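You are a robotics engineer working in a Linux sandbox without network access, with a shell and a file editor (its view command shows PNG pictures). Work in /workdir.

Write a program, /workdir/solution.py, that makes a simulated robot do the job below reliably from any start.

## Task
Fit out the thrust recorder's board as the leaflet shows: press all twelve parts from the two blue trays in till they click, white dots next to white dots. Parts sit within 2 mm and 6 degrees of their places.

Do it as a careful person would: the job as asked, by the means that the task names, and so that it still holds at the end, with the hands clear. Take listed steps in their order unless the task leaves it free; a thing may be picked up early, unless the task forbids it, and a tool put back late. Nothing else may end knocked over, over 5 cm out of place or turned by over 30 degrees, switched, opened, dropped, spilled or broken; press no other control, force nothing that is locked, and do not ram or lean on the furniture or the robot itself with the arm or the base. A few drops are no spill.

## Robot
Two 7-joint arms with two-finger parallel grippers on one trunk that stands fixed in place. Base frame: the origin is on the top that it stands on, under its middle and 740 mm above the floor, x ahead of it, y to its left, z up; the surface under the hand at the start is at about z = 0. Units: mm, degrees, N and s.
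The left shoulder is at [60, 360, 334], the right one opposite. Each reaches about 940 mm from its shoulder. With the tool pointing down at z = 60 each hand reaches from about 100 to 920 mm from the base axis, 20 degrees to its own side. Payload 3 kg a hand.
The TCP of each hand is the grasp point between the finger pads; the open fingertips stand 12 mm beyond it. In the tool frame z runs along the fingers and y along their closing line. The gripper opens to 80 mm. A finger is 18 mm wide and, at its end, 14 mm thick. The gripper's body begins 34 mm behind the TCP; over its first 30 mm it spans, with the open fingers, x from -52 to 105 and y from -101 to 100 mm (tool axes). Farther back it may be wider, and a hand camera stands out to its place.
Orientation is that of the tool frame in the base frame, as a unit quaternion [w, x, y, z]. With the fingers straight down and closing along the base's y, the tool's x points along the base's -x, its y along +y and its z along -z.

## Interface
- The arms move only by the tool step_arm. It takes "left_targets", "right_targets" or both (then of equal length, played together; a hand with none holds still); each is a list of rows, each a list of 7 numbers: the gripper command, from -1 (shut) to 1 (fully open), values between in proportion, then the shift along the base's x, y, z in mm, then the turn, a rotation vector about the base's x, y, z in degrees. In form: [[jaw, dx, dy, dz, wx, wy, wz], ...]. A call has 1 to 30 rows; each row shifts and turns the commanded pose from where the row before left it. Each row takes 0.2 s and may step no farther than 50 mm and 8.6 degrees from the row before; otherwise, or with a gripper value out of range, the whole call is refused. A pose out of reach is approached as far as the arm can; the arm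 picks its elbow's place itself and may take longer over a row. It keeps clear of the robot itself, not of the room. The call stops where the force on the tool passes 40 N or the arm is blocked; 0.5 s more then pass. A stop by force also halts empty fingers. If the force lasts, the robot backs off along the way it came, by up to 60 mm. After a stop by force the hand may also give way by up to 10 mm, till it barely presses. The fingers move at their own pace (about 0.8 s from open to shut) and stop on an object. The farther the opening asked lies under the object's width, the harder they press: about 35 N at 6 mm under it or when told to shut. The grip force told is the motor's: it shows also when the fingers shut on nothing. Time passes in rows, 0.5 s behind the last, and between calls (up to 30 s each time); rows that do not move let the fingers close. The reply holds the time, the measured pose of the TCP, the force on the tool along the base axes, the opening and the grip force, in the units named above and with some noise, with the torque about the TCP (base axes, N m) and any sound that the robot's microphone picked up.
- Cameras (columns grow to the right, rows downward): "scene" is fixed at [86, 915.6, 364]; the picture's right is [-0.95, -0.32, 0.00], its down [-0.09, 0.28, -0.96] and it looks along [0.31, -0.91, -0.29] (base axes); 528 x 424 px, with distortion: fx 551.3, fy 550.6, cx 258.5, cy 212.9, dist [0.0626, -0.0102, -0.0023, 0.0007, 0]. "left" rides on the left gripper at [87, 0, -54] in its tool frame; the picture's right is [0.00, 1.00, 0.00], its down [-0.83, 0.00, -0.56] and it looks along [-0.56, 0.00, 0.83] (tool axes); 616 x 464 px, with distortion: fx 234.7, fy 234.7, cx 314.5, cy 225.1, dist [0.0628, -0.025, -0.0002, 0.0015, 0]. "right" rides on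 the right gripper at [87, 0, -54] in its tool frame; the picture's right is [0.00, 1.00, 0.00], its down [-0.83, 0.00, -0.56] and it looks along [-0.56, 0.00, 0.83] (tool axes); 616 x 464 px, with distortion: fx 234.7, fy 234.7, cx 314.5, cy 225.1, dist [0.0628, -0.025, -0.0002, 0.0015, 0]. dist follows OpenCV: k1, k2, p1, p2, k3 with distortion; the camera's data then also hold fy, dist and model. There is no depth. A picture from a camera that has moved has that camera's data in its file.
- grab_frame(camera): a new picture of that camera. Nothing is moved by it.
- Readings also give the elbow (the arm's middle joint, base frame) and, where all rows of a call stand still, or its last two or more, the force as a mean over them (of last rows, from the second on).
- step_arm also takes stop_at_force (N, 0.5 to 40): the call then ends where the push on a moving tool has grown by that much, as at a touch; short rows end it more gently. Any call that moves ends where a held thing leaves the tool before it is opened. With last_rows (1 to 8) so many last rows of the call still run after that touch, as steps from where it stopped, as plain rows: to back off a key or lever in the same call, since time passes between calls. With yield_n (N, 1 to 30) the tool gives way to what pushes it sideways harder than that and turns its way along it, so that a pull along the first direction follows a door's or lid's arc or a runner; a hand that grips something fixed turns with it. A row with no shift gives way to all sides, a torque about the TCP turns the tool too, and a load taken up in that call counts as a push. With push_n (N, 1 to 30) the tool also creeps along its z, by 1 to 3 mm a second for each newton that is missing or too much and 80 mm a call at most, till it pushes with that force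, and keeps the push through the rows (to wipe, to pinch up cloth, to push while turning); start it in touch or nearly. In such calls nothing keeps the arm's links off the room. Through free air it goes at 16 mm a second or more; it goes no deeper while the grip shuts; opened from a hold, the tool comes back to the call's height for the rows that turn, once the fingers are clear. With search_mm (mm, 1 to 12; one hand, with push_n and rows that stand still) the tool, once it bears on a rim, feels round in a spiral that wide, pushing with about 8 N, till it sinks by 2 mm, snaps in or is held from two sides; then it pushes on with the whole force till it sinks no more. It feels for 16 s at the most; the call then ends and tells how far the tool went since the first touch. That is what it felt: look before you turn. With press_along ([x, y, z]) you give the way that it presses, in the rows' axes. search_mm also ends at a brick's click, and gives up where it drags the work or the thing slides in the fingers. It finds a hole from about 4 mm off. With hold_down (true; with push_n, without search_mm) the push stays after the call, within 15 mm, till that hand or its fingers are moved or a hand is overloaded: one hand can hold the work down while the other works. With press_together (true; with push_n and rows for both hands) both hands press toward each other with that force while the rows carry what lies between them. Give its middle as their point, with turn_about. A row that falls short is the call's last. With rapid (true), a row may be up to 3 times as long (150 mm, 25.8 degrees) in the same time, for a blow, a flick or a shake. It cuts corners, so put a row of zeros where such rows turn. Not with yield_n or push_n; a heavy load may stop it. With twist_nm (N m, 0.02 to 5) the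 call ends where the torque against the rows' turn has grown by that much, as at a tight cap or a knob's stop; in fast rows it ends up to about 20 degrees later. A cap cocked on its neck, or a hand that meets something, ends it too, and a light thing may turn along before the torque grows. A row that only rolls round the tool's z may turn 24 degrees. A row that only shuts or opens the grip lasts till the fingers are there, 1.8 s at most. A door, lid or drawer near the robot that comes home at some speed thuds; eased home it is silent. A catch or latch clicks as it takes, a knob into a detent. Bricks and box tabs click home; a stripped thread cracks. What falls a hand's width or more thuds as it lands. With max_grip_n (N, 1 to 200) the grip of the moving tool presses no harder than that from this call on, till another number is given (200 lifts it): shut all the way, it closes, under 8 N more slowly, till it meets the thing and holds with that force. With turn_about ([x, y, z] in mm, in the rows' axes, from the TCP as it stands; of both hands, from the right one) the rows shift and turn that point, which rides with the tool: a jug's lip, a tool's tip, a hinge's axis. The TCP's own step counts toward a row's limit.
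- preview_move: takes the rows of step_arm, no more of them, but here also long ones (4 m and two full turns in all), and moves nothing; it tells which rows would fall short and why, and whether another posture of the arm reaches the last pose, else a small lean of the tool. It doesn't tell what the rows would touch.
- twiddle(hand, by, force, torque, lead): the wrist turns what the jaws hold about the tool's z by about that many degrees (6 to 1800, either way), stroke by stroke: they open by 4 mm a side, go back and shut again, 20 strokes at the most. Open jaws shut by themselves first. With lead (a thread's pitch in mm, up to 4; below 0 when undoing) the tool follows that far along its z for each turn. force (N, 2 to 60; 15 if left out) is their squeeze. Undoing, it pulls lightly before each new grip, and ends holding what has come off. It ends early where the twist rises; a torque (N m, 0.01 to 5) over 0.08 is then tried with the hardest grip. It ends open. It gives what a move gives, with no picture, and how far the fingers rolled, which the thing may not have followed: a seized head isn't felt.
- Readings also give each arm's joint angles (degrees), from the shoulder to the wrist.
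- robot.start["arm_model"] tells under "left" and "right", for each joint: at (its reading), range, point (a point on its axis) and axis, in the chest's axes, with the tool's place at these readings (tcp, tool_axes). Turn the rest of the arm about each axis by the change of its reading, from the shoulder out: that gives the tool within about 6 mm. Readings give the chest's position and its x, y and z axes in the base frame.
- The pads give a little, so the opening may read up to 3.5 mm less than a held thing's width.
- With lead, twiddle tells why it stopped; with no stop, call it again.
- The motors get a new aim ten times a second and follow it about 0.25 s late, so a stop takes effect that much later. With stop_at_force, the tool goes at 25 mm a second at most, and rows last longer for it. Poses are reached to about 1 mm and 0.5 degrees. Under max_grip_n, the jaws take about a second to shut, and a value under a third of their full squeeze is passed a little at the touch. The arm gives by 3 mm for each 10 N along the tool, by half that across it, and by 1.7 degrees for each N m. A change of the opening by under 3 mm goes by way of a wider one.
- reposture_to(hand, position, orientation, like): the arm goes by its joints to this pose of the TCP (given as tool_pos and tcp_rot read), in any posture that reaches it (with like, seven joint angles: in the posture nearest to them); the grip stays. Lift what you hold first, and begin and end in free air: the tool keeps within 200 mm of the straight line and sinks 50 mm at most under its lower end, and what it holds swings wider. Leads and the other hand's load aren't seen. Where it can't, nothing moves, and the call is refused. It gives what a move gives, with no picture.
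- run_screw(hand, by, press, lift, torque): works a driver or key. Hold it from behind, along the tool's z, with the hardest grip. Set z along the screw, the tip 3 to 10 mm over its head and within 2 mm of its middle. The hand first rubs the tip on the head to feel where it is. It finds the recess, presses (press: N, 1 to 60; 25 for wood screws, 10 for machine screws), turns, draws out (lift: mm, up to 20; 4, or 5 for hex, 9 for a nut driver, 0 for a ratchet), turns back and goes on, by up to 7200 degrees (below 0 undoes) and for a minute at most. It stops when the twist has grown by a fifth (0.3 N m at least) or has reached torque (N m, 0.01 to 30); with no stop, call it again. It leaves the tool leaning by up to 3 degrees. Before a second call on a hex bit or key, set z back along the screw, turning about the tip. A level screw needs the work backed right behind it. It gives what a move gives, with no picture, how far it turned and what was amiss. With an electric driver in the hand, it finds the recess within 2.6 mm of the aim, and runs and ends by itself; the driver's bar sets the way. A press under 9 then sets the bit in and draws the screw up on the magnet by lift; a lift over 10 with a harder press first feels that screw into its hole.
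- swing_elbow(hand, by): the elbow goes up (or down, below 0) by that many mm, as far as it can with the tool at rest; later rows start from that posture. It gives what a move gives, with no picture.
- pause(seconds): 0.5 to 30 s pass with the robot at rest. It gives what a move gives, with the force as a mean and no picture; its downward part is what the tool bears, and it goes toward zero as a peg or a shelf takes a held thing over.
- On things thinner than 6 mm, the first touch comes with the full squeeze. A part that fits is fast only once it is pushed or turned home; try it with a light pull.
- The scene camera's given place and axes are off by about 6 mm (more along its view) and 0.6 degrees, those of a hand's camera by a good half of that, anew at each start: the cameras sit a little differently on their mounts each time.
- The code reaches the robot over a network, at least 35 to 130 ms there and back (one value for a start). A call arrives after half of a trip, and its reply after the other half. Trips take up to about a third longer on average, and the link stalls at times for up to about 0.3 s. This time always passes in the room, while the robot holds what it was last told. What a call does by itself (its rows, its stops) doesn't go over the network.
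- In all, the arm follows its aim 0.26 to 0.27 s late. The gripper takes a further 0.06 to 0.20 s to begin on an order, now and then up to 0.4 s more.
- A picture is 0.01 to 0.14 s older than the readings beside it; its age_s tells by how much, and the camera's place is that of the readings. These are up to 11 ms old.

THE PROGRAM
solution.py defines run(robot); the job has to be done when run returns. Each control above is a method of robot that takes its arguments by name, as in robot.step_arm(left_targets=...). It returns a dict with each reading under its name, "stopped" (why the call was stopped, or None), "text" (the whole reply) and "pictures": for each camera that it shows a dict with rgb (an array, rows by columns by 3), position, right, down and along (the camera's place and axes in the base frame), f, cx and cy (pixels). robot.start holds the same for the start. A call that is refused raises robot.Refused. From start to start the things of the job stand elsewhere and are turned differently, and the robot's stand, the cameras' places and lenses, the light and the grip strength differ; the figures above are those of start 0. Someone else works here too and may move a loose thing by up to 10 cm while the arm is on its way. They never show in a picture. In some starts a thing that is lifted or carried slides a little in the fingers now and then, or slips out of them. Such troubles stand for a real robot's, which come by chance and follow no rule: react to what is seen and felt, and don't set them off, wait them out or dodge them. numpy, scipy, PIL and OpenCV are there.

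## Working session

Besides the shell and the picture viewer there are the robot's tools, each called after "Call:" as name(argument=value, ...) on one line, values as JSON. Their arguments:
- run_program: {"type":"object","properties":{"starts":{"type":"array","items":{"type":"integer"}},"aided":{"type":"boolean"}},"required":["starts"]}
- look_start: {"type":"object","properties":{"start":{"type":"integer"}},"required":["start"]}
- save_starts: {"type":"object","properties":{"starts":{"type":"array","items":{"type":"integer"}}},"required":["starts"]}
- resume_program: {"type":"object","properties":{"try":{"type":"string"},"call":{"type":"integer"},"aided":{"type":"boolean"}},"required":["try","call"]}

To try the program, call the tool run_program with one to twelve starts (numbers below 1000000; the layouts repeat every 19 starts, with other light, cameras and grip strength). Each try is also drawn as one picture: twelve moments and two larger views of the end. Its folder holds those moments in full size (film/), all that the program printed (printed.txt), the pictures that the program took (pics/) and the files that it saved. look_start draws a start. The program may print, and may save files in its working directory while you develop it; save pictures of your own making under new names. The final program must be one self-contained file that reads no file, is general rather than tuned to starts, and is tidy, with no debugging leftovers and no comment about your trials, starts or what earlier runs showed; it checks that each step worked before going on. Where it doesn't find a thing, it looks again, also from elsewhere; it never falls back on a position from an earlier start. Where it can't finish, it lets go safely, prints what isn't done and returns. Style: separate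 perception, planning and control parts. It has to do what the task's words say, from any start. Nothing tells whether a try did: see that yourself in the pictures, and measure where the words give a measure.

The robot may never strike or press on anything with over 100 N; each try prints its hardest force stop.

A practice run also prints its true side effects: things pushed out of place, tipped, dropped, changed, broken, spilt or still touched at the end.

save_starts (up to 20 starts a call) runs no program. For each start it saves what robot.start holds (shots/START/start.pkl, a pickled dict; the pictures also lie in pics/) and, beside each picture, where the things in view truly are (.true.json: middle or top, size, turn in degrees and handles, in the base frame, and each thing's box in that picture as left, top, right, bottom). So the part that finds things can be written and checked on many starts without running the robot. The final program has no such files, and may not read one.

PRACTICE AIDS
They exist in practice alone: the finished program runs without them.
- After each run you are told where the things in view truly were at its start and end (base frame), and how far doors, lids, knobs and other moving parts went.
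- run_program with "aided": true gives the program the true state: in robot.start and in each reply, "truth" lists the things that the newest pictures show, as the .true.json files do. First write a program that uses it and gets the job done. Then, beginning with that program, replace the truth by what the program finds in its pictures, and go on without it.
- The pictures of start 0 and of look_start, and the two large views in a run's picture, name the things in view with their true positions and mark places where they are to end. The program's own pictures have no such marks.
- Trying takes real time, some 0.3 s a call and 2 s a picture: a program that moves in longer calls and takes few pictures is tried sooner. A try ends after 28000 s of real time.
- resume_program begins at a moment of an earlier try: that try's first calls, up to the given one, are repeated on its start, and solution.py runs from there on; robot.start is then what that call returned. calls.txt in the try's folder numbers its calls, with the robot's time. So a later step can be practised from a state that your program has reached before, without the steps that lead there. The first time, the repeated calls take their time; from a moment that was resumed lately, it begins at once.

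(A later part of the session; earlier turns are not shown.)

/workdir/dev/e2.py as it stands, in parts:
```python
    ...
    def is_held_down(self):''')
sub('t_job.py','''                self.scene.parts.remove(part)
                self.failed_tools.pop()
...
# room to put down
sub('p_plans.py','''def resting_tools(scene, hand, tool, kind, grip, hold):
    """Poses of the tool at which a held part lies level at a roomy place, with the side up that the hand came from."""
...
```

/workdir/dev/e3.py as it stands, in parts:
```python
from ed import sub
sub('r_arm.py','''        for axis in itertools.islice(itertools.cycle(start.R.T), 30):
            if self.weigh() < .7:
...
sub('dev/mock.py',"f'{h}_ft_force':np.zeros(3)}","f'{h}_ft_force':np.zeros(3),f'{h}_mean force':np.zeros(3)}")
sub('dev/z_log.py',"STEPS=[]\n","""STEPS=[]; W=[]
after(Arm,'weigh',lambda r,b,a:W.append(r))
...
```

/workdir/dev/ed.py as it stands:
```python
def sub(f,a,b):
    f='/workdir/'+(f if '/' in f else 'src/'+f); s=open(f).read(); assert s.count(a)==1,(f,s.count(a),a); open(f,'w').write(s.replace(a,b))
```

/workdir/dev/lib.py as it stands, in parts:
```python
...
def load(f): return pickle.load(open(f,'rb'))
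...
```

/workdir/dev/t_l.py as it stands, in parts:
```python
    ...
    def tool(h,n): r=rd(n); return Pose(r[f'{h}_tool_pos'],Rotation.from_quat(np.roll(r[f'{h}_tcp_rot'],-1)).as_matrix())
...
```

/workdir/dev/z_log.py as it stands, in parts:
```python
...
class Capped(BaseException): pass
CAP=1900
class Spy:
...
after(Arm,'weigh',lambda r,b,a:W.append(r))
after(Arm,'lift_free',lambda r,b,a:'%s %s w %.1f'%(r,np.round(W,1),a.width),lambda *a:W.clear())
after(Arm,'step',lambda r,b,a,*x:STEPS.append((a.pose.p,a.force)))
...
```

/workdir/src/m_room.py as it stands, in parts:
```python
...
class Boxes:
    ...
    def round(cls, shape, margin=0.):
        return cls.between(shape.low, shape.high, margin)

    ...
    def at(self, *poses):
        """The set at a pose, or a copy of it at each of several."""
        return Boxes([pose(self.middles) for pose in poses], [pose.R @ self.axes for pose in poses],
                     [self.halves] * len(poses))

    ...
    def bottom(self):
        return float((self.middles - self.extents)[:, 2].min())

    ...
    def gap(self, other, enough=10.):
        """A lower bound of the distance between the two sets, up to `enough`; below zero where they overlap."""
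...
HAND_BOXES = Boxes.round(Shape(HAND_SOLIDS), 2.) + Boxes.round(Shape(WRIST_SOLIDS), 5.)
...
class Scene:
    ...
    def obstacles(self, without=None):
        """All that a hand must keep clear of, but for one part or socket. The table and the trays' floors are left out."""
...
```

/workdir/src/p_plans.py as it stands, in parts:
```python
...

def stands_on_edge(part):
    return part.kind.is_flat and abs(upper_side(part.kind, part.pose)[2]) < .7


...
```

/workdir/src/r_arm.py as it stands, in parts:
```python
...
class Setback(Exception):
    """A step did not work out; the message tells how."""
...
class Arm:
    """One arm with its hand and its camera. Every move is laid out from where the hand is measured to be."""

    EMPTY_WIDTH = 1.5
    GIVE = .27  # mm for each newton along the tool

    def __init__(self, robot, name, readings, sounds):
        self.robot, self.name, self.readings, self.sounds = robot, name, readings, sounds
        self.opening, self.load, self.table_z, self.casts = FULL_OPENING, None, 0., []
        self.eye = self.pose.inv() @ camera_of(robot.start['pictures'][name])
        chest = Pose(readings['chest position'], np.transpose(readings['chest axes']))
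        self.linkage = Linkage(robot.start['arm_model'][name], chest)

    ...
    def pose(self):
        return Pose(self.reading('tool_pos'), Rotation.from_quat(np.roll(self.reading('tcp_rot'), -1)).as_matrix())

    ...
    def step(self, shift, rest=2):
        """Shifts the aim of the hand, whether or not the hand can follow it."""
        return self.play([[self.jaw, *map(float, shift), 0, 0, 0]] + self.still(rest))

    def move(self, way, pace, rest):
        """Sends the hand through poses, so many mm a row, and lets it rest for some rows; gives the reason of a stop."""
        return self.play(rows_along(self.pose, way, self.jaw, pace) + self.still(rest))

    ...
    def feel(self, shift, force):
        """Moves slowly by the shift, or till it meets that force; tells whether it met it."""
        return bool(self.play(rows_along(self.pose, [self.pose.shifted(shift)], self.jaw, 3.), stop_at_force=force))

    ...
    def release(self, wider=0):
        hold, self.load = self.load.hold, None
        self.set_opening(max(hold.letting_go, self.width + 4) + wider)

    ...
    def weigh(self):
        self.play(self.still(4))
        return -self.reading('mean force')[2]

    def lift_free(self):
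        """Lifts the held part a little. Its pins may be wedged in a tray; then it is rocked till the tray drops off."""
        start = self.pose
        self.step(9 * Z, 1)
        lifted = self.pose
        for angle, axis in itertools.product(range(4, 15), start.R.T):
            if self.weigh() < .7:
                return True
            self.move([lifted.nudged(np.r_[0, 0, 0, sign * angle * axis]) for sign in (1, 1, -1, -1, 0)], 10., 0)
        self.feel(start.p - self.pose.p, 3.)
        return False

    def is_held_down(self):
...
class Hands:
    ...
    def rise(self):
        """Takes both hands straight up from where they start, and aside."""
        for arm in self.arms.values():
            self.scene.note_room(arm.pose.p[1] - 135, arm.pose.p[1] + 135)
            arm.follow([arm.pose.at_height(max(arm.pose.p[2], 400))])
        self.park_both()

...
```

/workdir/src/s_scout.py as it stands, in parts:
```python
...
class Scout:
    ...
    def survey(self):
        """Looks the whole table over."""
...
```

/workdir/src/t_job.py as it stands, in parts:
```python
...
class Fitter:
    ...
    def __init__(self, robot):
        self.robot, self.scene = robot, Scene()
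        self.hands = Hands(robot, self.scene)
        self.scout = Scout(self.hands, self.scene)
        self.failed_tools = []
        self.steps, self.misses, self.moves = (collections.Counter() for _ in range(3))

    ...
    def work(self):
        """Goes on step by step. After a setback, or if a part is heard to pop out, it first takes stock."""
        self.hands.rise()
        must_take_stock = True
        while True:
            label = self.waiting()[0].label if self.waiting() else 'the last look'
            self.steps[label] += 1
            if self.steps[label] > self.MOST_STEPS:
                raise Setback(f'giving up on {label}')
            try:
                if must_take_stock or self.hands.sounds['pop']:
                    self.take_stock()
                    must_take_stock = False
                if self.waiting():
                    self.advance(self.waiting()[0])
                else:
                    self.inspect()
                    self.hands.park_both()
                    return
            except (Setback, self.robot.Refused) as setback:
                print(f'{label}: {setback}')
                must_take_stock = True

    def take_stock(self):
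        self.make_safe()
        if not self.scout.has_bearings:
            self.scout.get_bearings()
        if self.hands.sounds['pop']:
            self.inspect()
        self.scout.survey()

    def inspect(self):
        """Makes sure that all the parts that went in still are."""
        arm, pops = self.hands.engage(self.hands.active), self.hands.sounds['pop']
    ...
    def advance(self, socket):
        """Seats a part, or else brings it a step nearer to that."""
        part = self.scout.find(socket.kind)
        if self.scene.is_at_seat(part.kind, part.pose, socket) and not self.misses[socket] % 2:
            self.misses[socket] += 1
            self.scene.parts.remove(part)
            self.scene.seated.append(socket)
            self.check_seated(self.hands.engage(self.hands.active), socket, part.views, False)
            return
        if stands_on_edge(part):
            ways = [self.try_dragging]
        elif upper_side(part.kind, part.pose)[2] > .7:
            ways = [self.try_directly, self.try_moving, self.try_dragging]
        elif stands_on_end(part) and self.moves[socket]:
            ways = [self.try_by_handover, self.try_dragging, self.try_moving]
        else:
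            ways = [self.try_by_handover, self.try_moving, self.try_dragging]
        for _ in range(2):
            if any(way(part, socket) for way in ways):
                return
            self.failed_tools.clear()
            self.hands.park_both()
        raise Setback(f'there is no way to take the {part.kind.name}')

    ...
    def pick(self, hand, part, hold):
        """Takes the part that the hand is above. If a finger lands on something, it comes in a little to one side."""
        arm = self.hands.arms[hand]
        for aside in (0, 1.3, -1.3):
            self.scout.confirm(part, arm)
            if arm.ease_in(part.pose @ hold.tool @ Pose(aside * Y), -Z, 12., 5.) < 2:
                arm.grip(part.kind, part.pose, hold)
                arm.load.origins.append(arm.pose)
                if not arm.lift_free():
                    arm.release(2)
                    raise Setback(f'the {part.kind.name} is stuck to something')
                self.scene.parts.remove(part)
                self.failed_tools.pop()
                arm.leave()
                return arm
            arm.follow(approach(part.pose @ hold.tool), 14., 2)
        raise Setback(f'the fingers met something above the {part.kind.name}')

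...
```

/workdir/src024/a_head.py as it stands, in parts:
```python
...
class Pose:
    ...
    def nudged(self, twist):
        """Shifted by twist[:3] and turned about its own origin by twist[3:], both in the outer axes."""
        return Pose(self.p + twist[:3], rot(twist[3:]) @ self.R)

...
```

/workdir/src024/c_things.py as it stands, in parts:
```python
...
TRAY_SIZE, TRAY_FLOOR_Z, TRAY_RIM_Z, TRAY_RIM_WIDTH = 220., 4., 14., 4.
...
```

```bash
cd /workdir/dev; cat > e4.py <<'E'
from ed import sub
sub('r_arm.py','''    def lift_free(self):
        """Lifts the held part a little. Its pins may be wedged in a tray; then it is rocked till the tray drops off."""
        start = self.pose
        self.step(9 * Z, 1)
        lifted = self.pose
        for angle, axis in itertools.product(range(4, 15), start.R.T):
            if self.weigh() < .7:
                return True
            self.move([lifted.nudged(np.r_[0, 0, 0, sign * angle * axis]) for sign in (1, 1, -1, -1, 0)], 10., 0)
        self.feel(start.p - self.pose.p, 3.)
        return False
''','''    def lift_free(self, obstacles):
        """Lifts the held part a little. If its pins are wedged in a tray, it is rocked till the tray drops off.

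        Tells whether it had to be rocked.
        """
        start, kind = self.pose, self.load.kind
        self.step(9 * Z, 1)
        for count, way in enumerate(rocking_ways(self.pose, obstacles)):
            if self.weigh() < self.MOST_WEIGHT:
                return count > 0
            self.move(way, 10., 0)
        self.feel(start.p - self.pose.p, 3.)
        self.release(2)
        raise Setback(f'the {kind.name} is stuck to something')
''')
sub('r_arm.py','''    EMPTY_WIDTH = 1.5
''','''    EMPTY_WIDTH, MOST_WEIGHT = 1.5, .7
''')
sub('p_plans.py','''def stands_on_edge(part):''','''def rocking_ways(tool, obstacles):
    """Ways that turn the hand to and fro about its axes, farther and farther, as long as its body keeps clear."""
    for angle, axis in itertools.product(range(5, 17), tool.R.T):
        turned = [tool.nudged(np.r_[0, 0, 0, sign * angle * axis]) for sign in (1, 1, -1, -1)]
        yield [pose for pose in turned
               if HAND_BOXES.at(pose).gap(obstacles) > 2 and HAND_BOXES.at(pose).bottom() > TRAY_RIM_Z] + [tool]


def stands_on_edge(part):''')
sub('t_job.py','''                if not arm.lift_free():
                    arm.release(2)
                    raise Setback(f'the {part.kind.name} is stuck to something')
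                self.scene.parts.remove(part)
''','''                self.scene.parts.remove(part)
                self.must_take_stock |= arm.lift_free(self.scene.obstacles())
''')
sub('t_job.py','''        self.hands.rise()
        must_take_stock = True
''','''        self.hands.rise()
''')
sub('t_job.py','''                if must_take_stock or self.hands.sounds['pop']:
                    self.take_stock()
                    must_take_stock = False
''','''                if self.must_take_stock or self.hands.sounds['pop']:
                    self.take_stock()
''')
sub('t_job.py','''                print(f'{label}: {setback}')
                must_take_stock = True
''','''                print(f'{label}: {setback}')
                self.must_take_stock = True
''')
sub('t_job.py','''        self.scout.survey()

    def inspect(self):''','''        self.scout.survey()
        self.must_take_stock = False

    def inspect(self):''')
sub('t_job.py','''        self.failed_tools = []
''','''        self.failed_tools, self.must_take_stock = [], True
''')
sub('dev/z_log.py',"lambda r,b,a:'%s %s w %.1f'%(r,np.round(W,1),a.width)","lambda r,b,a,*x:'%s %s w %.1f'%(r,np.round(W,1),a.width) if r else ''")
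sub('dev/z_log.py',"CAP=1900","CAP=2100")
E
python3 e4.py; export OMP_NUM_THREADS=1; (time ONLY=THRUST,CLOCK python3 mock.py 4 ) 2>&1 | tail -5; cd ..; dev/mk.sh dev/z_log.py; cp -r src src026; python3 -c "print([(s,s%19) for s in (133,134,138,140,141,148,151,155,161,162,163,165)])"
```

```text
4 t249 cpu20 step120 swing48 pv73 pvno0 no0 look41 wall99 awk6.1 | drag ampl [290. 372.] l t25 | all twelve parts are in

real	0m21.843s
user	0m20.838s
sys	0m0.345s
2929 solution.py
[(133, 0), (134, 1), (138, 5), (140, 7), (141, 8), (148, 15), (151, 18), (155, 3), (161, 9), (162, 10), (163, 11), (165, 13)]
```

Call:
run_program(starts=[133,134,138,140,148,151,155,327,158,161,162,165], aided=true)

```text
start 133: the program ran to its end; ended at 1395 s after 1000 calls; force stops 0; side effects: none; picture: runs/026_start133/film.png
truly, at the start (base frame, mm): recorder carrier board middle [356.0, 4.0, 18.0], turned -94.0 degrees; blue processor module middle [183.0, 145.0, 6.0], turned 132.0 degrees; green amplifier module middle [452.0, 246.0, 9.0], turned -74.0 degrees; green amplifier module middle [242.0, -242.0, 5.0], turned -92.0 degrees; red current module middle [481.0, -83.0, 6.0], turned 45.0 degrees; purple clock module middle [255.0, 399.0, 6.0], turned 114.0 degrees; teal display module middle [479.0, 103.0, 6.0], turned -38.0 degrees; orange relay middle [471.0, -32.0, 10.0], turned -156.0 degrees; black buzzer middle [492.0, 25.0, 8.0], turned 59.0 degrees; yellow fuse middle [346.0, -340.0, 6.0], turned -39.0 degrees; green terminal plug middle [405.0, -263.0, 10.0], turned -103.0 degrees; green terminal plug middle [382.0, 196.0, 10.0], turned 71.0 degrees; silver menu knob middle [205.0, 29.0, 8.0], turned 47.0 degrees; thrust recorder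 leaflet middle [615.0, -10.0, 133.0], turned -90.0 degrees; blue parts tray middle [365.0, -265.0, 7.0], turned -90.0 degrees; blue module tray middle [365.0, 245.0, 7.0], turned -90.0 degrees
truly, at the end (base frame, mm): recorder carrier board middle [356.0, 4.0, 18.0], turned -94.0 degrees; blue processor module middle [360.0, 70.0, 26.0], turned -94.0 degrees; green amplifier module middle [404.0, 68.0, 25.0], turned -95.0 degrees; green amplifier module middle [401.0, 22.0, 25.0], turned -94.0 degrees; red current module middle [398.0, -23.0, 26.0], turned -94.0 degrees; purple clock module middle [357.0, 17.0, 26.0], turned -94.0 degrees; teal display module middle [316.0, 67.0, 25.0], turned -94.0 degrees; orange relay middle [353.0, -26.0, 30.0], turned -94.0 degrees; black buzzer middle [312.0, 13.0, 27.0], turned -95.0 degrees; yellow fuse middle [394.0, -69.0, 28.0], turned -94.0 degrees; green terminal plug middle [350.0, -71.0, 30.0], turned -94.0 degrees; green terminal plug middle [306.0, -67.0, 30.0], turned -93.0 degrees; silver menu knob middle [309.0, -26.0, 32.0], turned 27.0 degrees
DISPLAY: the display slipped out of the right hand
DISPLAY: the right hand is caught (stopped in row 2 (right hand): the held thing left the tool; the commanded pose is now the measured one)
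all twelve parts are in

start 134: the program ran to its end; ended at 1700 s after 1233 calls; force stops 1, the hardest at 40 N; side effects: none; picture: runs/026_start134/film.png
truly, at the start (base frame, mm): recorder carrier board middle [338.0, -80.0, 18.0], turned -3.0 degrees; blue processor module middle [278.0, 114.0, 10.0], turned -102.0 degrees; green amplifier module middle [323.0, 277.0, 9.0], turned -118.0 degrees; green amplifier module middle [450.0, -302.0, 9.0], turned 127.0 degrees; red current module middle [352.0, -407.0, 10.0], turned 108.0 degrees; purple clock module middle [312.0, 346.0, 6.0], turned -42.0 degrees; teal display module middle [200.0, 267.0, 6.0], turned 147.0 degrees; orange relay middle [238.0, -359.0, 10.0], turned 2.0 degrees; black buzzer middle [462.0, 286.0, 11.0], turned -166.0 degrees; yellow fuse middle [478.0, -59.0, 9.0], turned -121.0 degrees; green terminal plug middle [271.0, 45.0, 6.0], turned -155.0 degrees; green terminal plug middle [316.0, 190.0, 10.0], turned 34.0 degrees; silver menu knob middle [275.0, -305.0, 12.0], turned -3.0 degrees; thrust recorder leaflet middle [611.0, -32.0, 133.0], turned -91.0 degrees; blue parts tray middle [365.0, -315.0, 7.0], turned -90.0 degrees; blue module tray middle [365.0, 195.0, 7.0], turned -90.0 degrees
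truly, at the end (base frame, mm): recorder carrier board middle [338.0, -80.0, 18.0], turned -3.0 degrees; blue processor module middle [272.0, -77.0, 26.0], turned -3.0 degrees; green amplifier module middle [273.0, -33.0, 25.0], turned -4.0 degrees; green amplifier module middle [318.0, -35.0, 25.0], turned -3.0 degrees; red current module middle [364.0, -38.0, 26.0], turned -3.0 degrees; purple clock module middle [324.0, -80.0, 26.0], turned -3.0 degrees; teal display module middle [276.0, -121.0, 25.0], turned -3.0 degrees; orange relay middle [368.0, -82.0, 30.0], turned -3.0 degrees; black buzzer middle [330.0, -124.0, 27.0], turned -4.0 degrees; yellow fuse middle [410.0, -40.0, 28.0], turned -3.0 degrees; green terminal plug middle [410.0, -128.0, 30.0], turned -3.0 degrees; green terminal plug middle [412.0, -84.0, 30.0], turned -4.0 degrees; silver menu knob middle [369.0, -126.0, 32.0], turned 13.0 degrees
all twelve parts are in

start 138: the program ran to its end; ended at 1440 s after 1038 calls; force stops 0; side effects: none; picture: runs/026_start138/film.png
truly, at the start (base frame, mm): recorder carrier board middle [378.0, -159.0, 18.0], turned -69.0 degrees; blue processor module middle [120.0, 144.0, 6.0], turned -59.0 degrees; green amplifier module middle [319.0, 100.0, 9.0], turned -105.0 degrees; green amplifier module middle [175.0, -250.0, 5.0], turned -15.0 degrees; red current module middle [178.0, -341.0, 6.0], turned -148.0 degrees; purple clock module middle [322.0, 5.0, 10.0], turned -124.0 degrees; teal display module middle [161.0, 18.0, 6.0], turned -15.0 degrees; orange relay middle [212.0, -195.0, 10.0], turned 6.0 degrees; black buzzer middle [426.0, 60.0, 12.0], turned -66.0 degrees; yellow fuse middle [397.0, -405.0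, 6.0], turned 136.0 degrees; green terminal plug middle [207.0, -82.0, 6.0], turned 66.0 degrees; green terminal plug middle [416.0, 25.0, 10.0], turned -48.0 degrees; silver menu knob middle [418.0, -354.0, 12.0], turned -91.0 degrees; thrust recorder leaflet middle [602.0, -140.0, 133.0], turned -89.0 degrees; blue parts tray middle [360.0, -432.0, 7.0], turned -89.0 degrees; yellow duster middle [341.0, -744.0, 17.0]
truly, at the end (base frame, mm): recorder carrier board middle [378.0, -159.0, 18.0], turned -69.0 degrees; blue processor module middle [354.0, -97.0, 26.0], turned -69.0 degrees; green amplifier module middle [395.0, -79.0, 25.0], turned -70.0 degrees; green amplifier module middle [411.0, -123.0, 25.0], turned -69.0 degrees; red current module middle [427.0, -166.0, 26.0], turned -69.0 degrees; purple clock module middle [373.0, -146.0, 26.0], turned -70.0 degrees; teal display module middle [315.0, -118.0, 25.0], turned -69.0 degrees; orange relay middle [388.0, -187.0, 30.0], turned -69.0 degrees; black buzzer middle [334.0, -169.0, 27.0], turned -70.0 degrees; yellow fuse middle [444.0, -209.0, 28.0], turned -69.0 degrees; green terminal plug middle [362.0, -243.0, 30.0], turned -70.0 degrees; green terminal plug middle [404.0, -229.0, 30.0], turned -70.0 degrees; silver menu knob middle [348.0, -205.0, 32.0], turned -70.0 degrees
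all twelve parts are in

start 140: the program ran to its end; ended at 1494 s after 1080 calls; force stops 0; side effects: none; picture: runs/026_start140/film.png
truly, at the start (base frame, mm): recorder carrier board middle [351.0, -65.0, 18.0], turned -86.0 degrees; blue processor module middle [472.0, -73.0, 6.0], turned 96.0 degrees; green amplifier module middle [206.0, -31.0, 5.0], turned -90.0 degrees; green amplifier module middle [463.0, 32.0, 5.0], turned -104.0 degrees; red current module middle [320.0, -225.0, 10.0], turned 60.0 degrees; purple clock module middle [278.0, 279.0, 10.0], turned 71.0 degrees; teal display module middle [170.0, 195.0, 6.0], turned 59.0 degrees; orange relay middle [220.0, -456.0, 10.0], turned 21.0 degrees; black buzzer middle [246.0, 82.0, 8.0], turned -143.0 degrees; yellow fuse middle [502.0, -363.0, 9.0], turned -56.0 degrees; green terminal plug middle [235.0, -285.0, 6.0], turned 110.0 degrees; green terminal plug middle [497.0, 227.0, 6.0], turned -166.0 degrees; silver menu knob middle [241.0, -390.0, 8.0], turned 132.0 degrees; thrust recorder leaflet middle [611.0, -67.0, 133.0], turned -91.0 degrees; blue module tray middle [365.0, 195.0, 7.0], turned -90.0 degrees; blue parts tray middle [365.0, -315.0, 7.0], turned -90.0 degrees
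truly, at the end (base frame, mm): recorder carrier board middle [351.0, -65.0, 18.0], turned -86.0 degrees; blue processor module middle [346.0, 1.0, 26.0], turned -86.0 degrees; green amplifier module middle [390.0, 7.0, 25.0], turned -86.0 degrees; green amplifier module middle [393.0, -39.0, 25.0], turned -86.0 degrees; red current module middle [396.0, -86.0, 26.0], turned -86.0 degrees; purple clock module middle [350.0, -51.0, 26.0], turned -86.0 degrees; teal display module middle [303.0, -8.0, 26.0], turned -86.0 degrees; orange relay middle [353.0, -95.0, 30.0], turned -86.0 degrees; black buzzer middle [307.0, -62.0, 27.0], turned -86.0 degrees; yellow fuse middle [400.0, -131.0, 28.0], turned -86.0 degrees; green terminal plug middle [312.0, -142.0, 30.0], turned -84.0 degrees; green terminal plug middle [356.0, -139.0, 30.0], turned -86.0 degrees; silver menu knob middle [309.0, -101.0, 32.0], turned 143.0 degrees
FUSE: the fuse is not seen where it was
all twelve parts are in

start 148: the program ran to its end; ended at 1486 s after 1117 calls; force stops 2, the hardest at 40 N; side effects: none; picture: runs/026_start148/film.png
truly, at the start (base frame, mm): recorder carrier board middle [362.0, 103.0, 18.0], turned -6.0 degrees; blue processor module middle [300.0, 439.0, 10.0], turned 50.0 degrees; green amplifier module middle [520.0, 413.0, 5.0], turned -9.0 degrees; green amplifier module middle [388.0, -133.0, 9.0], turned 176.0 degrees; red current module middle [381.0, -51.0, 10.0], turned -76.0 degrees; purple clock module middle [310.0, 242.0, 6.0], turned -75.0 degrees; teal display module middle [464.0, 233.0, 6.0], turned 21.0 degrees; orange relay middle [501.0, -144.0, 10.0], turned 97.0 degrees; black buzzer middle [248.0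, 483.0, 8.0], turned 41.0 degrees; yellow fuse middle [278.0, -60.0, 6.0], turned -57.0 degrees; green terminal plug middle [351.0, -193.0, 10.0], turned 37.0 degrees; green terminal plug middle [222.0, 245.0, 6.0], turned 141.0 degrees; silver menu knob middle [315.0, -262.0, 8.0], turned 140.0 degrees; thrust recorder leaflet middle [615.0, 140.0, 133.0], turned -90.0 degrees; blue parts tray middle [365.0, -115.0, 7.0], turned -90.0 degrees; yellow duster middle [341.0, -444.0, 17.0]
truly, at the end (base frame, mm): recorder carrier board middle [361.0, 103.0, 18.0], turned -6.0 degrees; blue processor module middle [296.0, 110.0, 27.0], turned -6.0 degrees; green amplifier module middle [345.0, 149.0, 25.0], turned -6.0 degrees; green amplifier module middle [299.0, 154.0, 25.0], turned -6.0 degrees; red current module middle [390.0, 144.0, 26.0], turned -6.0 degrees; purple clock module middle [348.0, 104.0, 26.0], turned -6.0 degrees; teal display module middle [298.0, 65.0, 26.0], turned -6.0 degrees; orange relay middle [391.0, 100.0, 30.0], turned -6.0 degrees; black buzzer middle [351.0, 60.0, 27.0], turned -6.0 degrees; yellow fuse middle [436.0, 140.0, 28.0], turned 175.0 degrees; green terminal plug middle [436.0, 95.0, 30.0], turned -7.0 degrees; green terminal plug middle [431.0, 52.0, 30.0], turned -7.0 degrees; silver menu knob middle [390.0, 56.0, 32.0], turned 159.0 degrees
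all twelve parts are in

start 151: the program ran to its end; ended at 886 s after 606 calls; force stops 0; side effects: none; picture: runs/026_start151/film.png
truly, at the start (base frame, mm): recorder carrier board middle [394.0, 240.0, 18.0], turned -106.0 degrees; blue processor module middle [500.0, 499.0, 6.0], turned 90.0 degrees; green amplifier module middle [522.0, 567.0, 5.0], turned 100.0 degrees; red current module middle [330.0, -29.0, 10.0], turned 46.0 degrees; purple clock module middle [352.0, 562.0, 10.0], turned -158.0 degrees; teal display module middle [373.0, 485.0, 10.0], turned 26.0 degrees; orange relay middle [379.0, -11.0, 14.0], turned 93.0 degrees; black buzzer middle [125.0, 506.0, 8.0], turned 106.0 degrees; yellow fuse middle [267.0, 233.0, 9.0], turned 121.0 degrees; green terminal plug middle [316.0, -114.0, 10.0], turned 100.0 degrees; green terminal plug middle [244.0, 493.0, 10.0], turned -68.0 degrees; silver menu knob middle [235.0, 273.0, 8.0], turned 73.0 degrees; thrust recorder leaflet middle [615.0, 240.0, 133.0], turned -90.0 degrees; blue module tray middle [365.0, 495.0, 7.0], turned -90.0 degrees; blue parts tray middle [353.0, -23.0, 7.0], turned -93.0 degrees; teal junior t-shirt middle [366.0, 800.0, 38.0]
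truly, at the end (base frame, mm): recorder carrier board middle [394.0, 240.0, 18.0], turned -106.0 degrees; blue processor module middle [500.0, 499.0, 6.0], turned 90.0 degrees; green amplifier module middle [522.0, 567.0, 5.0], turned 100.0 degrees; green amplifier module middle [152.0, -28.0, 5.0], turned -30.0 degrees; red current module middle [330.0, -29.0, 10.0], turned 46.0 degrees; purple clock module middle [352.0, 562.0, 10.0], turned -158.0 degrees; teal display module middle [373.0, 485.0, 10.0], turned 26.0 degrees; orange relay middle [379.0, -11.0, 14.0], turned 93.0 degrees; black buzzer middle [125.0, 506.0, 8.0], turned 106.0 degrees; yellow fuse middle [267.0, 233.0, 9.0], turned 121.0 degrees; green terminal plug middle [316.0, -114.0, 10.0], turned 100.0 degrees; green terminal plug middle [244.0, 493.0, 10.0], turned -68.0 degrees; silver menu knob middle [235.0, 273.0, 8.0], turned 73.0 degrees
THRUST: the views of the left camera do not agree
THRUST: the views of the left camera do not agree
THRUST: the views of the left camera do not agree
THRUST: the views of the left camera do not agree
THRUST: the views of the left camera do not agree
THRUST: the views of the left camera do not agree
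THRUST: the views of the left camera do not agree
THRUST: the views of the left camera do not agree
THRUST: the views of the left camera do not agree
THRUST: the views of the left camera do not agree
giving up on THRUST
not done: THRUST, TORQUE, FUSE, CURRENT, CLOCK, CPU, RELAY, BUZZER, DISPLAY, MOTOR, POWER, MENU

start 155: the program ran to its end; ended at 1246 s after 904 calls; force stops 0; side effects: none; picture: runs/026_start155/film.png
truly, at the start (base frame, mm): recorder carrier board middle [338.0, -72.0, 18.0], turned -84.0 degrees; blue processor module middle [395.0, 181.0, 10.0], turned 170.0 degrees; green amplifier module middle [234.0, 228.0, 9.0], turned -22.0 degrees; green amplifier module middle [198.0, -191.0, 5.0], turned 54.0 degrees; red current module middle [265.0, -320.0, 10.0], turned 71.0 degrees; purple clock module middle [177.0, -41.0, 6.0], turned -10.0 degrees; teal display module middle [196.0, 45.0, 6.0], turned -4.0 degrees; orange relay middle [202.0, -82.0, 10.0], turned -176.0 degrees; yellow fuse middle [268.0, -440.0, 9.0], turned -127.0 degrees; green terminal plug middle [171.0, -12.0, 6.0], turned 7.0 degrees; green terminal plug middle [308.0, 211.0, 10.0], turned 18.0 degrees; silver menu knob middle [266.0, -394.0, 12.0], turned -158.0 degrees; thrust recorder leaflet middle [560.0, -58.0, 133.0], turned -89.0 degrees; yellow duster middle [291.0, -644.0, 17.0]; blue parts tray middle [315.0, -315.0, 7.0], turned -90.0 degrees
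truly, at the end (base frame, mm): recorder carrier board middle [338.0, -72.0, 18.0], turned -84.0 degrees; blue processor module middle [330.0, -7.0, 26.0], turned -83.0 degrees; green amplifier module middle [374.0, 1.0, 26.0], turned -83.0 degrees; green amplifier module middle [379.0, -45.0, 25.0], turned -84.0 degrees; red current module middle [384.0, -91.0, 26.0], turned -83.0 degrees; purple clock module middle [336.0, -59.0, 26.0], turned -83.0 degrees; teal display module middle [287.0, -18.0, 26.0], turned -84.0 degrees; orange relay middle [341.0, -102.0, 30.0], turned -84.0 degrees; black buzzer middle [293.0, -71.0, 27.0], turned -84.0 degrees; yellow fuse middle [389.0, -136.0, 28.0], turned 96.0 degrees; green terminal plug middle [346.0, -146.0, 30.0], turned -83.0 degrees; green terminal plug middle [302.0, -151.0, 30.0], turned -84.0 degrees; silver menu knob middle [298.0, -110.0, 32.0], turned -141.0 degrees
all twelve parts are in

start 327: the program ran to its end; ended at 1618 s after 1198 calls; force stops 0; side effects: none; picture: runs/026_start327/film.png
truly, at the start (base frame, mm): recorder carrier board middle [365.0, 40.0, 18.0], turned -90.0 degrees; blue processor module middle [193.0, 234.0, 6.0], turned -140.0 degrees; green amplifier module middle [268.0, 385.0, 9.0], turned 90.0 degrees; green amplifier module middle [488.0, -297.0, 5.0], turned 93.0 degrees; red current module middle [409.0, -274.0, 10.0], turned 164.0 degrees; purple clock module middle [297.0, 264.0, 12.0], turned -40.0 degrees; teal display module middle [432.0, 220.0, 10.0], turned -65.0 degrees; orange relay middle [467.0, 128.0, 10.0], turned 34.0 degrees; black buzzer middle [380.0, 173.0, 8.0], turned 66.0 degrees; yellow fuse middle [398.0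, -164.0, 6.0], turned 75.0 degrees; green terminal plug middle [389.0, -341.0, 6.0], turned -3.0 degrees; green terminal plug middle [252.0, 146.0, 6.0], turned -97.0 degrees; silver menu knob middle [223.0, -264.0, 8.0], turned 90.0 degrees; thrust recorder leaflet middle [606.0, 20.0, 133.0], turned -90.0 degrees; yellow duster middle [341.0, -544.0, 17.0]; blue parts tray middle [365.0, -215.0, 7.0], turned -90.0 degrees
truly, at the end (base frame, mm): recorder carrier board middle [365.0, 40.0, 18.0], turned -90.0 degrees; blue processor module middle [365.0, 107.0, 26.0], turned -90.0 degrees; green amplifier module middle [409.0, 109.0, 25.0], turned -90.0 degrees; green amplifier module middle [409.0, 63.0, 25.0], turned -90.0 degrees; red current module middle [409.0, 17.0, 26.0], turned -90.0 degrees; purple clock module middle [365.0, 55.0, 27.0], turned -90.0 degrees; teal display module middle [321.0, 100.0, 26.0], turned -90.0 degrees; orange relay middle [365.0, 11.0, 30.0], turned -91.0 degrees; black buzzer middle [321.0, 47.0, 27.0], turned -91.0 degrees; yellow fuse middle [409.0, -29.0, 28.0], turned 90.0 degrees; green terminal plug middle [365.0, -33.0, 30.0], turned -91.0 degrees; green terminal plug middle [321.0, -34.0, 30.0], turned -90.0 degrees; silver menu knob middle [321.0, 8.0, 32.0], turned 117.0 degrees
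FUSE: the fuse does not go in as it is held
all twelve parts are in

start 158: the program ran to its end; ended at 1348 s after 1002 calls; force stops 0; side effects: none; picture: runs/026_start158/film.png
truly, at the start (base frame, mm): recorder carrier board middle [258.0, 40.0, 18.0], turned -92.0 degrees; blue processor module middle [342.0, 212.0, 10.0], turned 28.0 degrees; green amplifier module middle [422.0, 415.0, 5.0], turned 135.0 degrees; green amplifier module middle [465.0, -221.0, 5.0], turned 131.0 degrees; red current module middle [264.0, -127.0, 10.0], turned -14.0 degrees; purple clock module middle [384.0, 134.0, 6.0], turned 87.0 degrees; teal display module middle [322.0, 295.0, 10.0], turned 153.0 degrees; orange relay middle [389.0, -79.0, 10.0], turned 137.0 degrees; black buzzer middle [412.0, 332.0, 8.0], turned 88.0 degrees; yellow fuse middle [231.0, -296.0, 6.0], turned 124.0 degrees; green terminal plug middle [321.0, -176.0, 10.0], turned 11.0 degrees; green terminal plug middle [231.0, 351.0, 10.0], turned 153.0 degrees; silver menu knob middle [339.0, -312.0, 12.0], turned 57.0 degrees; thrust recorder leaflet middle [515.0, 40.0, 133.0], turned -90.0 degrees; blue parts tray middle [265.0, -215.0, 7.0], turned -90.0 degrees; blue module tray middle [265.0, 295.0, 7.0], turned -90.0 degrees
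truly, at the end (base frame, mm): recorder carrier board middle [258.0, 41.0, 18.0], turned -92.0 degrees; blue processor module middle [260.0, 107.0, 26.0], turned -92.0 degrees; green amplifier module middle [303.0, 61.0, 25.0], turned -93.0 degrees; green amplifier module middle [304.0, 107.0, 25.0], turned -93.0 degrees; red current module middle [301.0, 14.0, 27.0], turned -92.0 degrees; purple clock module middle [258.0, 54.0, 26.0], turned -92.0 degrees; teal display module middle [216.0, 102.0, 25.0], turned -92.0 degrees; orange relay middle [256.0, 10.0, 30.0], turned -92.0 degrees; black buzzer middle [214.0, 48.0, 27.0], turned -90.0 degrees; yellow fuse middle [299.0, -32.0, 28.0], turned 87.0 degrees; green terminal plug middle [211.0, -31.0, 30.0], turned -92.0 degrees; green terminal plug middle [254.0, -34.0, 30.0], turned -93.0 degrees; silver menu knob middle [212.0, 9.0, 32.0], turned 109.0 degrees
all twelve parts are in

start 161: the program ran to its end; ended at 1512 s after 1076 calls; force stops 1, the hardest at 40 N; side effects: none; picture: runs/026_start161/film.png
truly, at the start (base frame, mm): recorder carrier board middle [324.0, 48.0, 18.0], turned -93.0 degrees; blue processor module middle [389.0, 264.0, 10.0], turned 24.0 degrees; green amplifier module middle [210.0, 145.0, 5.0], turned 47.0 degrees; green amplifier module middle [238.0, -195.0, 9.0], turned -129.0 degrees; red current module middle [167.0, -28.0, 6.0], turned 2.0 degrees; purple clock module middle [156.0, 301.0, 6.0], turned 87.0 degrees; teal display module middle [140.0, 188.0, 6.0], turned 164.0 degrees; orange relay middle [455.0, -254.0, 10.0], turned 107.0 degrees; black buzzer middle [253.0, 336.0, 12.0], turned -71.0 degrees; yellow fuse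 middle [195.0, -255.0, 9.0], turned -14.0 degrees; green terminal plug middle [337.0, -345.0, 6.0], turned 88.0 degrees; green terminal plug middle [313.0, 351.0, 10.0], turned 139.0 degrees; silver menu knob middle [312.0, -172.0, 12.0], turned -167.0 degrees; thrust recorder leaflet middle [558.0, 70.0, 133.0], turned -92.0 degrees; blue parts tray middle [315.0, -215.0, 7.0], turned -90.0 degrees; yellow duster middle [291.0, -544.0, 17.0]
truly, at the end (base frame, mm): recorder carrier board middle [324.0, 49.0, 18.0], turned -93.0 degrees; blue processor module middle [328.0, 115.0, 26.0], turned -93.0 degrees; green amplifier module middle [369.0, 69.0, 25.0], turned -93.0 degrees; green amplifier module middle [372.0, 115.0, 25.0], turned -93.0 degrees; red current module middle [367.0, 23.0, 26.0], turned -93.0 degrees; purple clock module middle [325.0, 62.0, 26.0], turned -92.0 degrees; teal display module middle [283.0, 111.0, 27.0], turned -93.0 degrees; orange relay middle [323.0, 19.0, 30.0], turned -93.0 degrees; black buzzer middle [281.0, 57.0, 27.0], turned -93.0 degrees; yellow fuse middle [365.0, -23.0, 28.0], turned 87.0 degrees; green terminal plug middle [277.0, -23.0, 30.0], turned -93.0 degrees; green terminal plug middle [321.0, -26.0, 30.0], turned -94.0 degrees; silver menu knob middle [279.0, 18.0, 32.0], turned -154.0 degrees
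all twelve parts are in

start 162: the program ran to its end; ended at 2100 s after 1395 calls; force stops 0; side effects: none; picture: runs/026_start162/film.png
truly, at the start (base frame, mm): recorder carrier board middle [392.0, -9.0, 18.0], turned -87.0 degrees; blue processor module middle [210.0, 84.0, 6.0], turned 123.0 degrees; green amplifier module middle [256.0, 26.0, 5.0], turned -88.0 degrees; green amplifier module middle [387.0, -353.0, 9.0], turned 147.0 degrees; red current module middle [358.0, -215.0, 10.0], turned 84.0 degrees; purple clock module middle [395.0, 249.0, 10.0], turned -103.0 degrees; teal display module middle [516.0, 289.0, 6.0], turned -28.0 degrees; orange relay middle [289.0, -264.0, 14.0], turned -20.0 degrees; black buzzer middle [293.0, 339.0, 12.0], turned 67.0 degrees; yellow fuse middle [216.0, -193.0, 9.0], turned 10.0 degrees; green terminal plug middle [234.0, -229.0, 6.0], turned -146.0 degrees; green terminal plug middle [275.0, 239.0, 10.0], turned 96.0 degrees; silver menu knob middle [325.0, -172.0, 12.0], turned -168.0 degrees; thrust recorder leaflet middle [615.0, 26.0, 133.0], turned -92.0 degrees; blue parts tray middle [365.0, -265.0, 7.0], turned -90.0 degrees; blue module tray middle [365.0, 245.0, 7.0], turned -90.0 degrees
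truly, at the end (base frame, mm): recorder carrier board middle [392.0, -9.0, 18.0], turned -87.0 degrees; blue processor module middle [210.0, 84.0, 6.0], turned 123.0 degrees; green amplifier module middle [432.0, 61.0, 25.0], turned -87.0 degrees; green amplifier module middle [283.0, -71.0, 10.0], turned 175.0 degrees; red current module middle [358.0, -215.0, 10.0], turned 84.0 degrees; purple clock module middle [395.0, 249.0, 10.0], turned -103.0 degrees; teal display module middle [516.0, 289.0, 6.0], turned -28.0 degrees; orange relay middle [289.0, -264.0, 14.0], turned -20.0 degrees; black buzzer middle [293.0, 339.0, 12.0], turned 67.0 degrees; yellow fuse middle [216.0, -193.0, 9.0], turned 10.0 degrees; green terminal plug middle [234.0, -229.0, 6.0], turned -146.0 degrees; green terminal plug middle [275.0, 239.0, 10.0], turned 96.0 degrees; silver menu knob middle [325.0, -172.0, 12.0], turned -168.0 degrees; thrust recorder leaflet middle [615.0, 26.0, 133.0], turned -92.0 degrees; blue module tray middle [365.0, 245.0, 7.0], turned -90.0 degrees
THRUST: the amplifier slipped out of the right hand
TORQUE: no amplifier is to be seen
TORQUE: no amplifier is to be seen
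TORQUE: no amplifier is to be seen
TORQUE: no amplifier is to be seen
TORQUE: the amplifier is not seen where it was
TORQUE: no amplifier is to be seen
TORQUE: no amplifier is to be seen

start 165: the program ran to its end; ended at 1366 s after 1017 calls; force stops 0; side effects: none; picture: runs/026_start165/film.png
truly, at the start (base frame, mm): recorder carrier board middle [326.0, -45.0, 18.0], turned -89.0 degrees; blue processor module middle [338.0, 108.0, 10.0], turned -147.0 degrees; green amplifier module middle [189.0, -50.0, 5.0], turned -96.0 degrees; green amplifier module middle [328.0, -192.0, 5.0], turned 1.0 degrees; red current module middle [387.0, -283.0, 10.0], turned 39.0 degrees; purple clock module middle [237.0, 351.0, 6.0], turned -58.0 degrees; teal display module middle [279.0, 112.0, 10.0], turned 90.0 degrees; orange relay middle [297.0, -324.0, 14.0], turned 8.0 degrees; black buzzer middle [236.0, 112.0, 12.0], turned 99.0 degrees; yellow fuse middle [447.0, -176.0, 9.0], turned 0.0 degrees; green terminal plug middle [207.0, -374.0, 6.0], turned -178.0 degrees; green terminal plug middle [263.0, 220.0, 10.0], turned 67.0 degrees; silver menu knob middle [392.0, -399.0, 12.0], turned 103.0 degrees; thrust recorder leaflet middle [565.0, -60.0, 133.0], turned -90.0 degrees; yellow duster middle [291.0, -644.0, 17.0]; blue parts tray middle [326.0, -319.0, 7.0], turned -88.0 degrees
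truly, at the end (base frame, mm): recorder carrier board middle [326.0, -45.0, 18.0], turned -89.0 degrees; blue processor module middle [325.0, 21.0, 26.0], turned -89.0 degrees; green amplifier module middle [369.0, 24.0, 25.0], turned -89.0 degrees; green amplifier module middle [369.0, -22.0, 26.0], turned -89.0 degrees; red current module middle [370.0, -68.0, 26.0], turned -89.0 degrees; purple clock module middle [326.0, -31.0, 26.0], turned -89.0 degrees; teal display module middle [281.0, 14.0, 25.0], turned -90.0 degrees; orange relay middle [326.0, -75.0, 30.0], turned -89.0 degrees; black buzzer middle [282.0, -40.0, 27.0], turned -89.0 degrees; yellow fuse middle [371.0, -114.0, 28.0], turned 90.0 degrees; green terminal plug middle [283.0, -120.0, 30.0], turned -90.0 degrees; green terminal plug middle [327.0, -119.0, 30.0], turned -90.0 degrees; silver menu knob middle [282.0, -79.0, 32.0], turned 163.0 degrees
POWER: the terminal plug is not seen where it was
all twelve parts are in
```

```bash
cd /workdir; ls runs | tail -30; wc -l src/*; cat dev/lg.sh; dev/lg.sh 151 220 | head -80
```

```text
024_start137
024_start156
024_start175
024_start194
024_start213
024_start232
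025_start135
025_start136
025_start139
025_start142
025_start143
025_start145
025_start146
025_start147
025_start251
025_start270
025_start289
025_start308
026_start133
026_start134
026_start138
026_start140
026_start148
026_start151
026_start155
026_start158
026_start161
026_start162
026_start165
026_start327
    92 src/a_head.py
    86 src/b_shape.py
   174 src/c_things.py
   233 src/d_view.py
   157 src/e_board.py
   251 src/f_parts.py
   138 src/g_survey.py
    77 src/l_links.py
   378 src/m_room.py
    78 src/n_sight.py
   125 src/o_holds.py
   198 src/p_plans.py
   321 src/r_arm.py
   208 src/s_scout.py
   314 src/t_job.py
  2830 total
#!/bin/bash
cd /workdir; cut -c1-${2:-200} $(ls -d runs/*_start$1 | tail -1)/log.txt | sed 's/  */ /g; s/\[ /[/g'
 8 make_safe done 
 19 search_board 0.24 [189. 275. 0.] 46 
 19 search_board 0.27 [561. 107. 0.] -149 
 29 search_board 0.24 [189. 275. 0.] 46 
 29 search_board 0.27 [561. 107. 0.] -149 
 29 search_board 0.40 [569. 11. 0.] -145 
 29 search_board 0.33 [398. 240. 0.] -107 
 29 try_travel NO left [621.3 50.7 156. ] y-11 t32 
 29 try_travel NO left [567.5 -38.4 98.8] y-11 t8 
 29 try_travel NO left [549.4 -34.7 122.4] y-11 t8 
 29 try_travel NO left [549.4 -34.7 122.4] y-11 t8 
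 33 try_travel NO left [571. -18.6 93. ] y-86 t15 
 33 try_travel NO left [570.5 -10.8 122. ] y-86 t15 
 33 try_travel NO left [581.4 -7.2 122. ] y-56 t15 
 33 try_travel NO left [575. 2.5 165.5] y-56 t15 
 33 try_travel NO left [562.5 -63.8 82.7] y-46 t30 
 33 try_travel NO left [562.5 -63.8 112.7] y-46 t30 
 33 try_travel NO left [570. -54.7 112.7] y-32 t30 
 33 try_travel NO left [570. -54.7 157.7] y-32 t30 
 33 try_travel NO left [557.9 55.1 98.2] y24 t0 
 33 try_travel NO left [544.1 49.1 124.2] y24 t0 
 33 try_travel NO left [543.8 50.4 124.2] y10 t0 
 36 try_travel NO left [582.5 38.1 93. ] y64 t15 
 36 try_travel NO left [579.1 31.1 122. ] y64 t15 
 36 try_travel NO left [587.7 23.5 122. ] y34 t15 
 36 try_travel NO left [578. 17.1 165.5] y34 t15 
 37 feel_table_height 0.00 
 40 search_board 0.19 [209. 221. 0.] 103 
 40 try_travel NO left [621.3 50.7 156. ] y-11 t32 
 40 try_travel NO left [567.5 -38.4 98.8] y-11 t8 
 44 try_travel NO left [571. -18.6 93. ] y-86 t15 
 44 try_travel NO left [570.5 -10.8 122. ] y-86 t15 
 44 try_travel NO left [581.4 -7.2 122. ] y-56 t15 
 44 try_travel NO left [575. 2.5 165.5] y-56 t15 
 44 try_travel NO left [562.5 -63.8 82.7] y-46 t30 
 44 try_travel NO left [562.5 -63.8 112.7] y-46 t30 
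 44 try_travel NO left [570. -54.7 112.7] y-32 t30 
 44 try_travel NO left [570. -54.7 157.7] y-32 t30 
 44 try_travel NO left [557.9 55.1 98.2] y24 t0 
 44 try_travel NO left [544.1 49.1 124.2] y24 t0 
 44 try_travel NO left [543.8 50.4 124.2] y10 t0 
 47 try_travel NO left [582.5 38.1 93. ] y64 t15 
 47 try_travel NO left [579.1 31.1 122. ] y64 t15 
 47 try_travel NO left [587.7 23.5 122. ] y34 t15 
 47 try_travel NO left [578. 17.1 165.5] y34 t15 
 47 feel_table_height 0.00 
 50 search_board 0.20 [228. 210. 0.] 127 
 50 try_travel NO left [621.3 50.7 156. ] y-11 t32 
 50 try_travel NO left [567.5 -38.4 98.8] y-11 t8 
 54 try_travel NO left [571. -18.6 93. ] y-86 t15 
 54 try_travel NO left [570.5 -10.8 122. ] y-86 t15 
 54 try_travel NO left [581.4 -7.2 122. ] y-56 t15 
 54 try_travel NO left [575. 2.5 165.5] y-56 t15 
 54 try_travel NO left [562.5 -63.8 82.7] y-46 t30 
 54 try_travel NO left [562.5 -63.8 112.7] y-46 t30 
 54 try_travel NO left [570. -54.7 112.7] y-32 t30 
 54 try_travel NO left [570. -54.7 157.7] y-32 t30 
 54 try_travel NO left [557.9 55.1 98.2] y24 t0 
 54 try_travel NO left [544.1 49.1 124.2] y24 t0 
 54 try_travel NO left [543.8 50.4 124.2] y10 t0 
 57 try_travel NO left [582.5 38.1 93. ] y64 t15 
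 57 try_travel NO left [579.1 31.1 122. ] y64 t15 
 57 try_travel NO left [587.7 23.5 122. ] y34 t15 
 57 try_travel NO left [578. 17.1 165.5] y34 t15 
 57 feel_table_height 0.00 
 60 search_board 0.20 [209. 220. 0.] 104 
 60 !!! SETBACK in get_bearings the views of the left camera do not agree
 63 make_safe done 
 74 search_board 0.23 [193. 245. 0.] 76 
 74 search_board 0.27 [561. 107. 0.] -149 
 84 search_board 0.23 [193. 245. 0.] 76 
 84 search_board 0.27 [561. 107. 0.] -149 
 84 search_board 0.40 [567. 12. 0.] -144 
 84 search_board 0.34 [398. 240. 0.] -106 
 84 try_travel NO left [619.3 51. 156. ] y-11 t32 
 84 try_travel NO left [565.4 -38. 98.8] y-11 t8 
 89 try_travel NO left [569. -18.3 93. ] y-86 t15 
 89 try_travel NO left [568.5 -10.5 122. ] y-86 t15 
 89 try_travel NO left [579.4 -6.9 122. ] y-56 t15 
 89 try_travel NO left [573. 2.8 165.5] y-56 t15 
```

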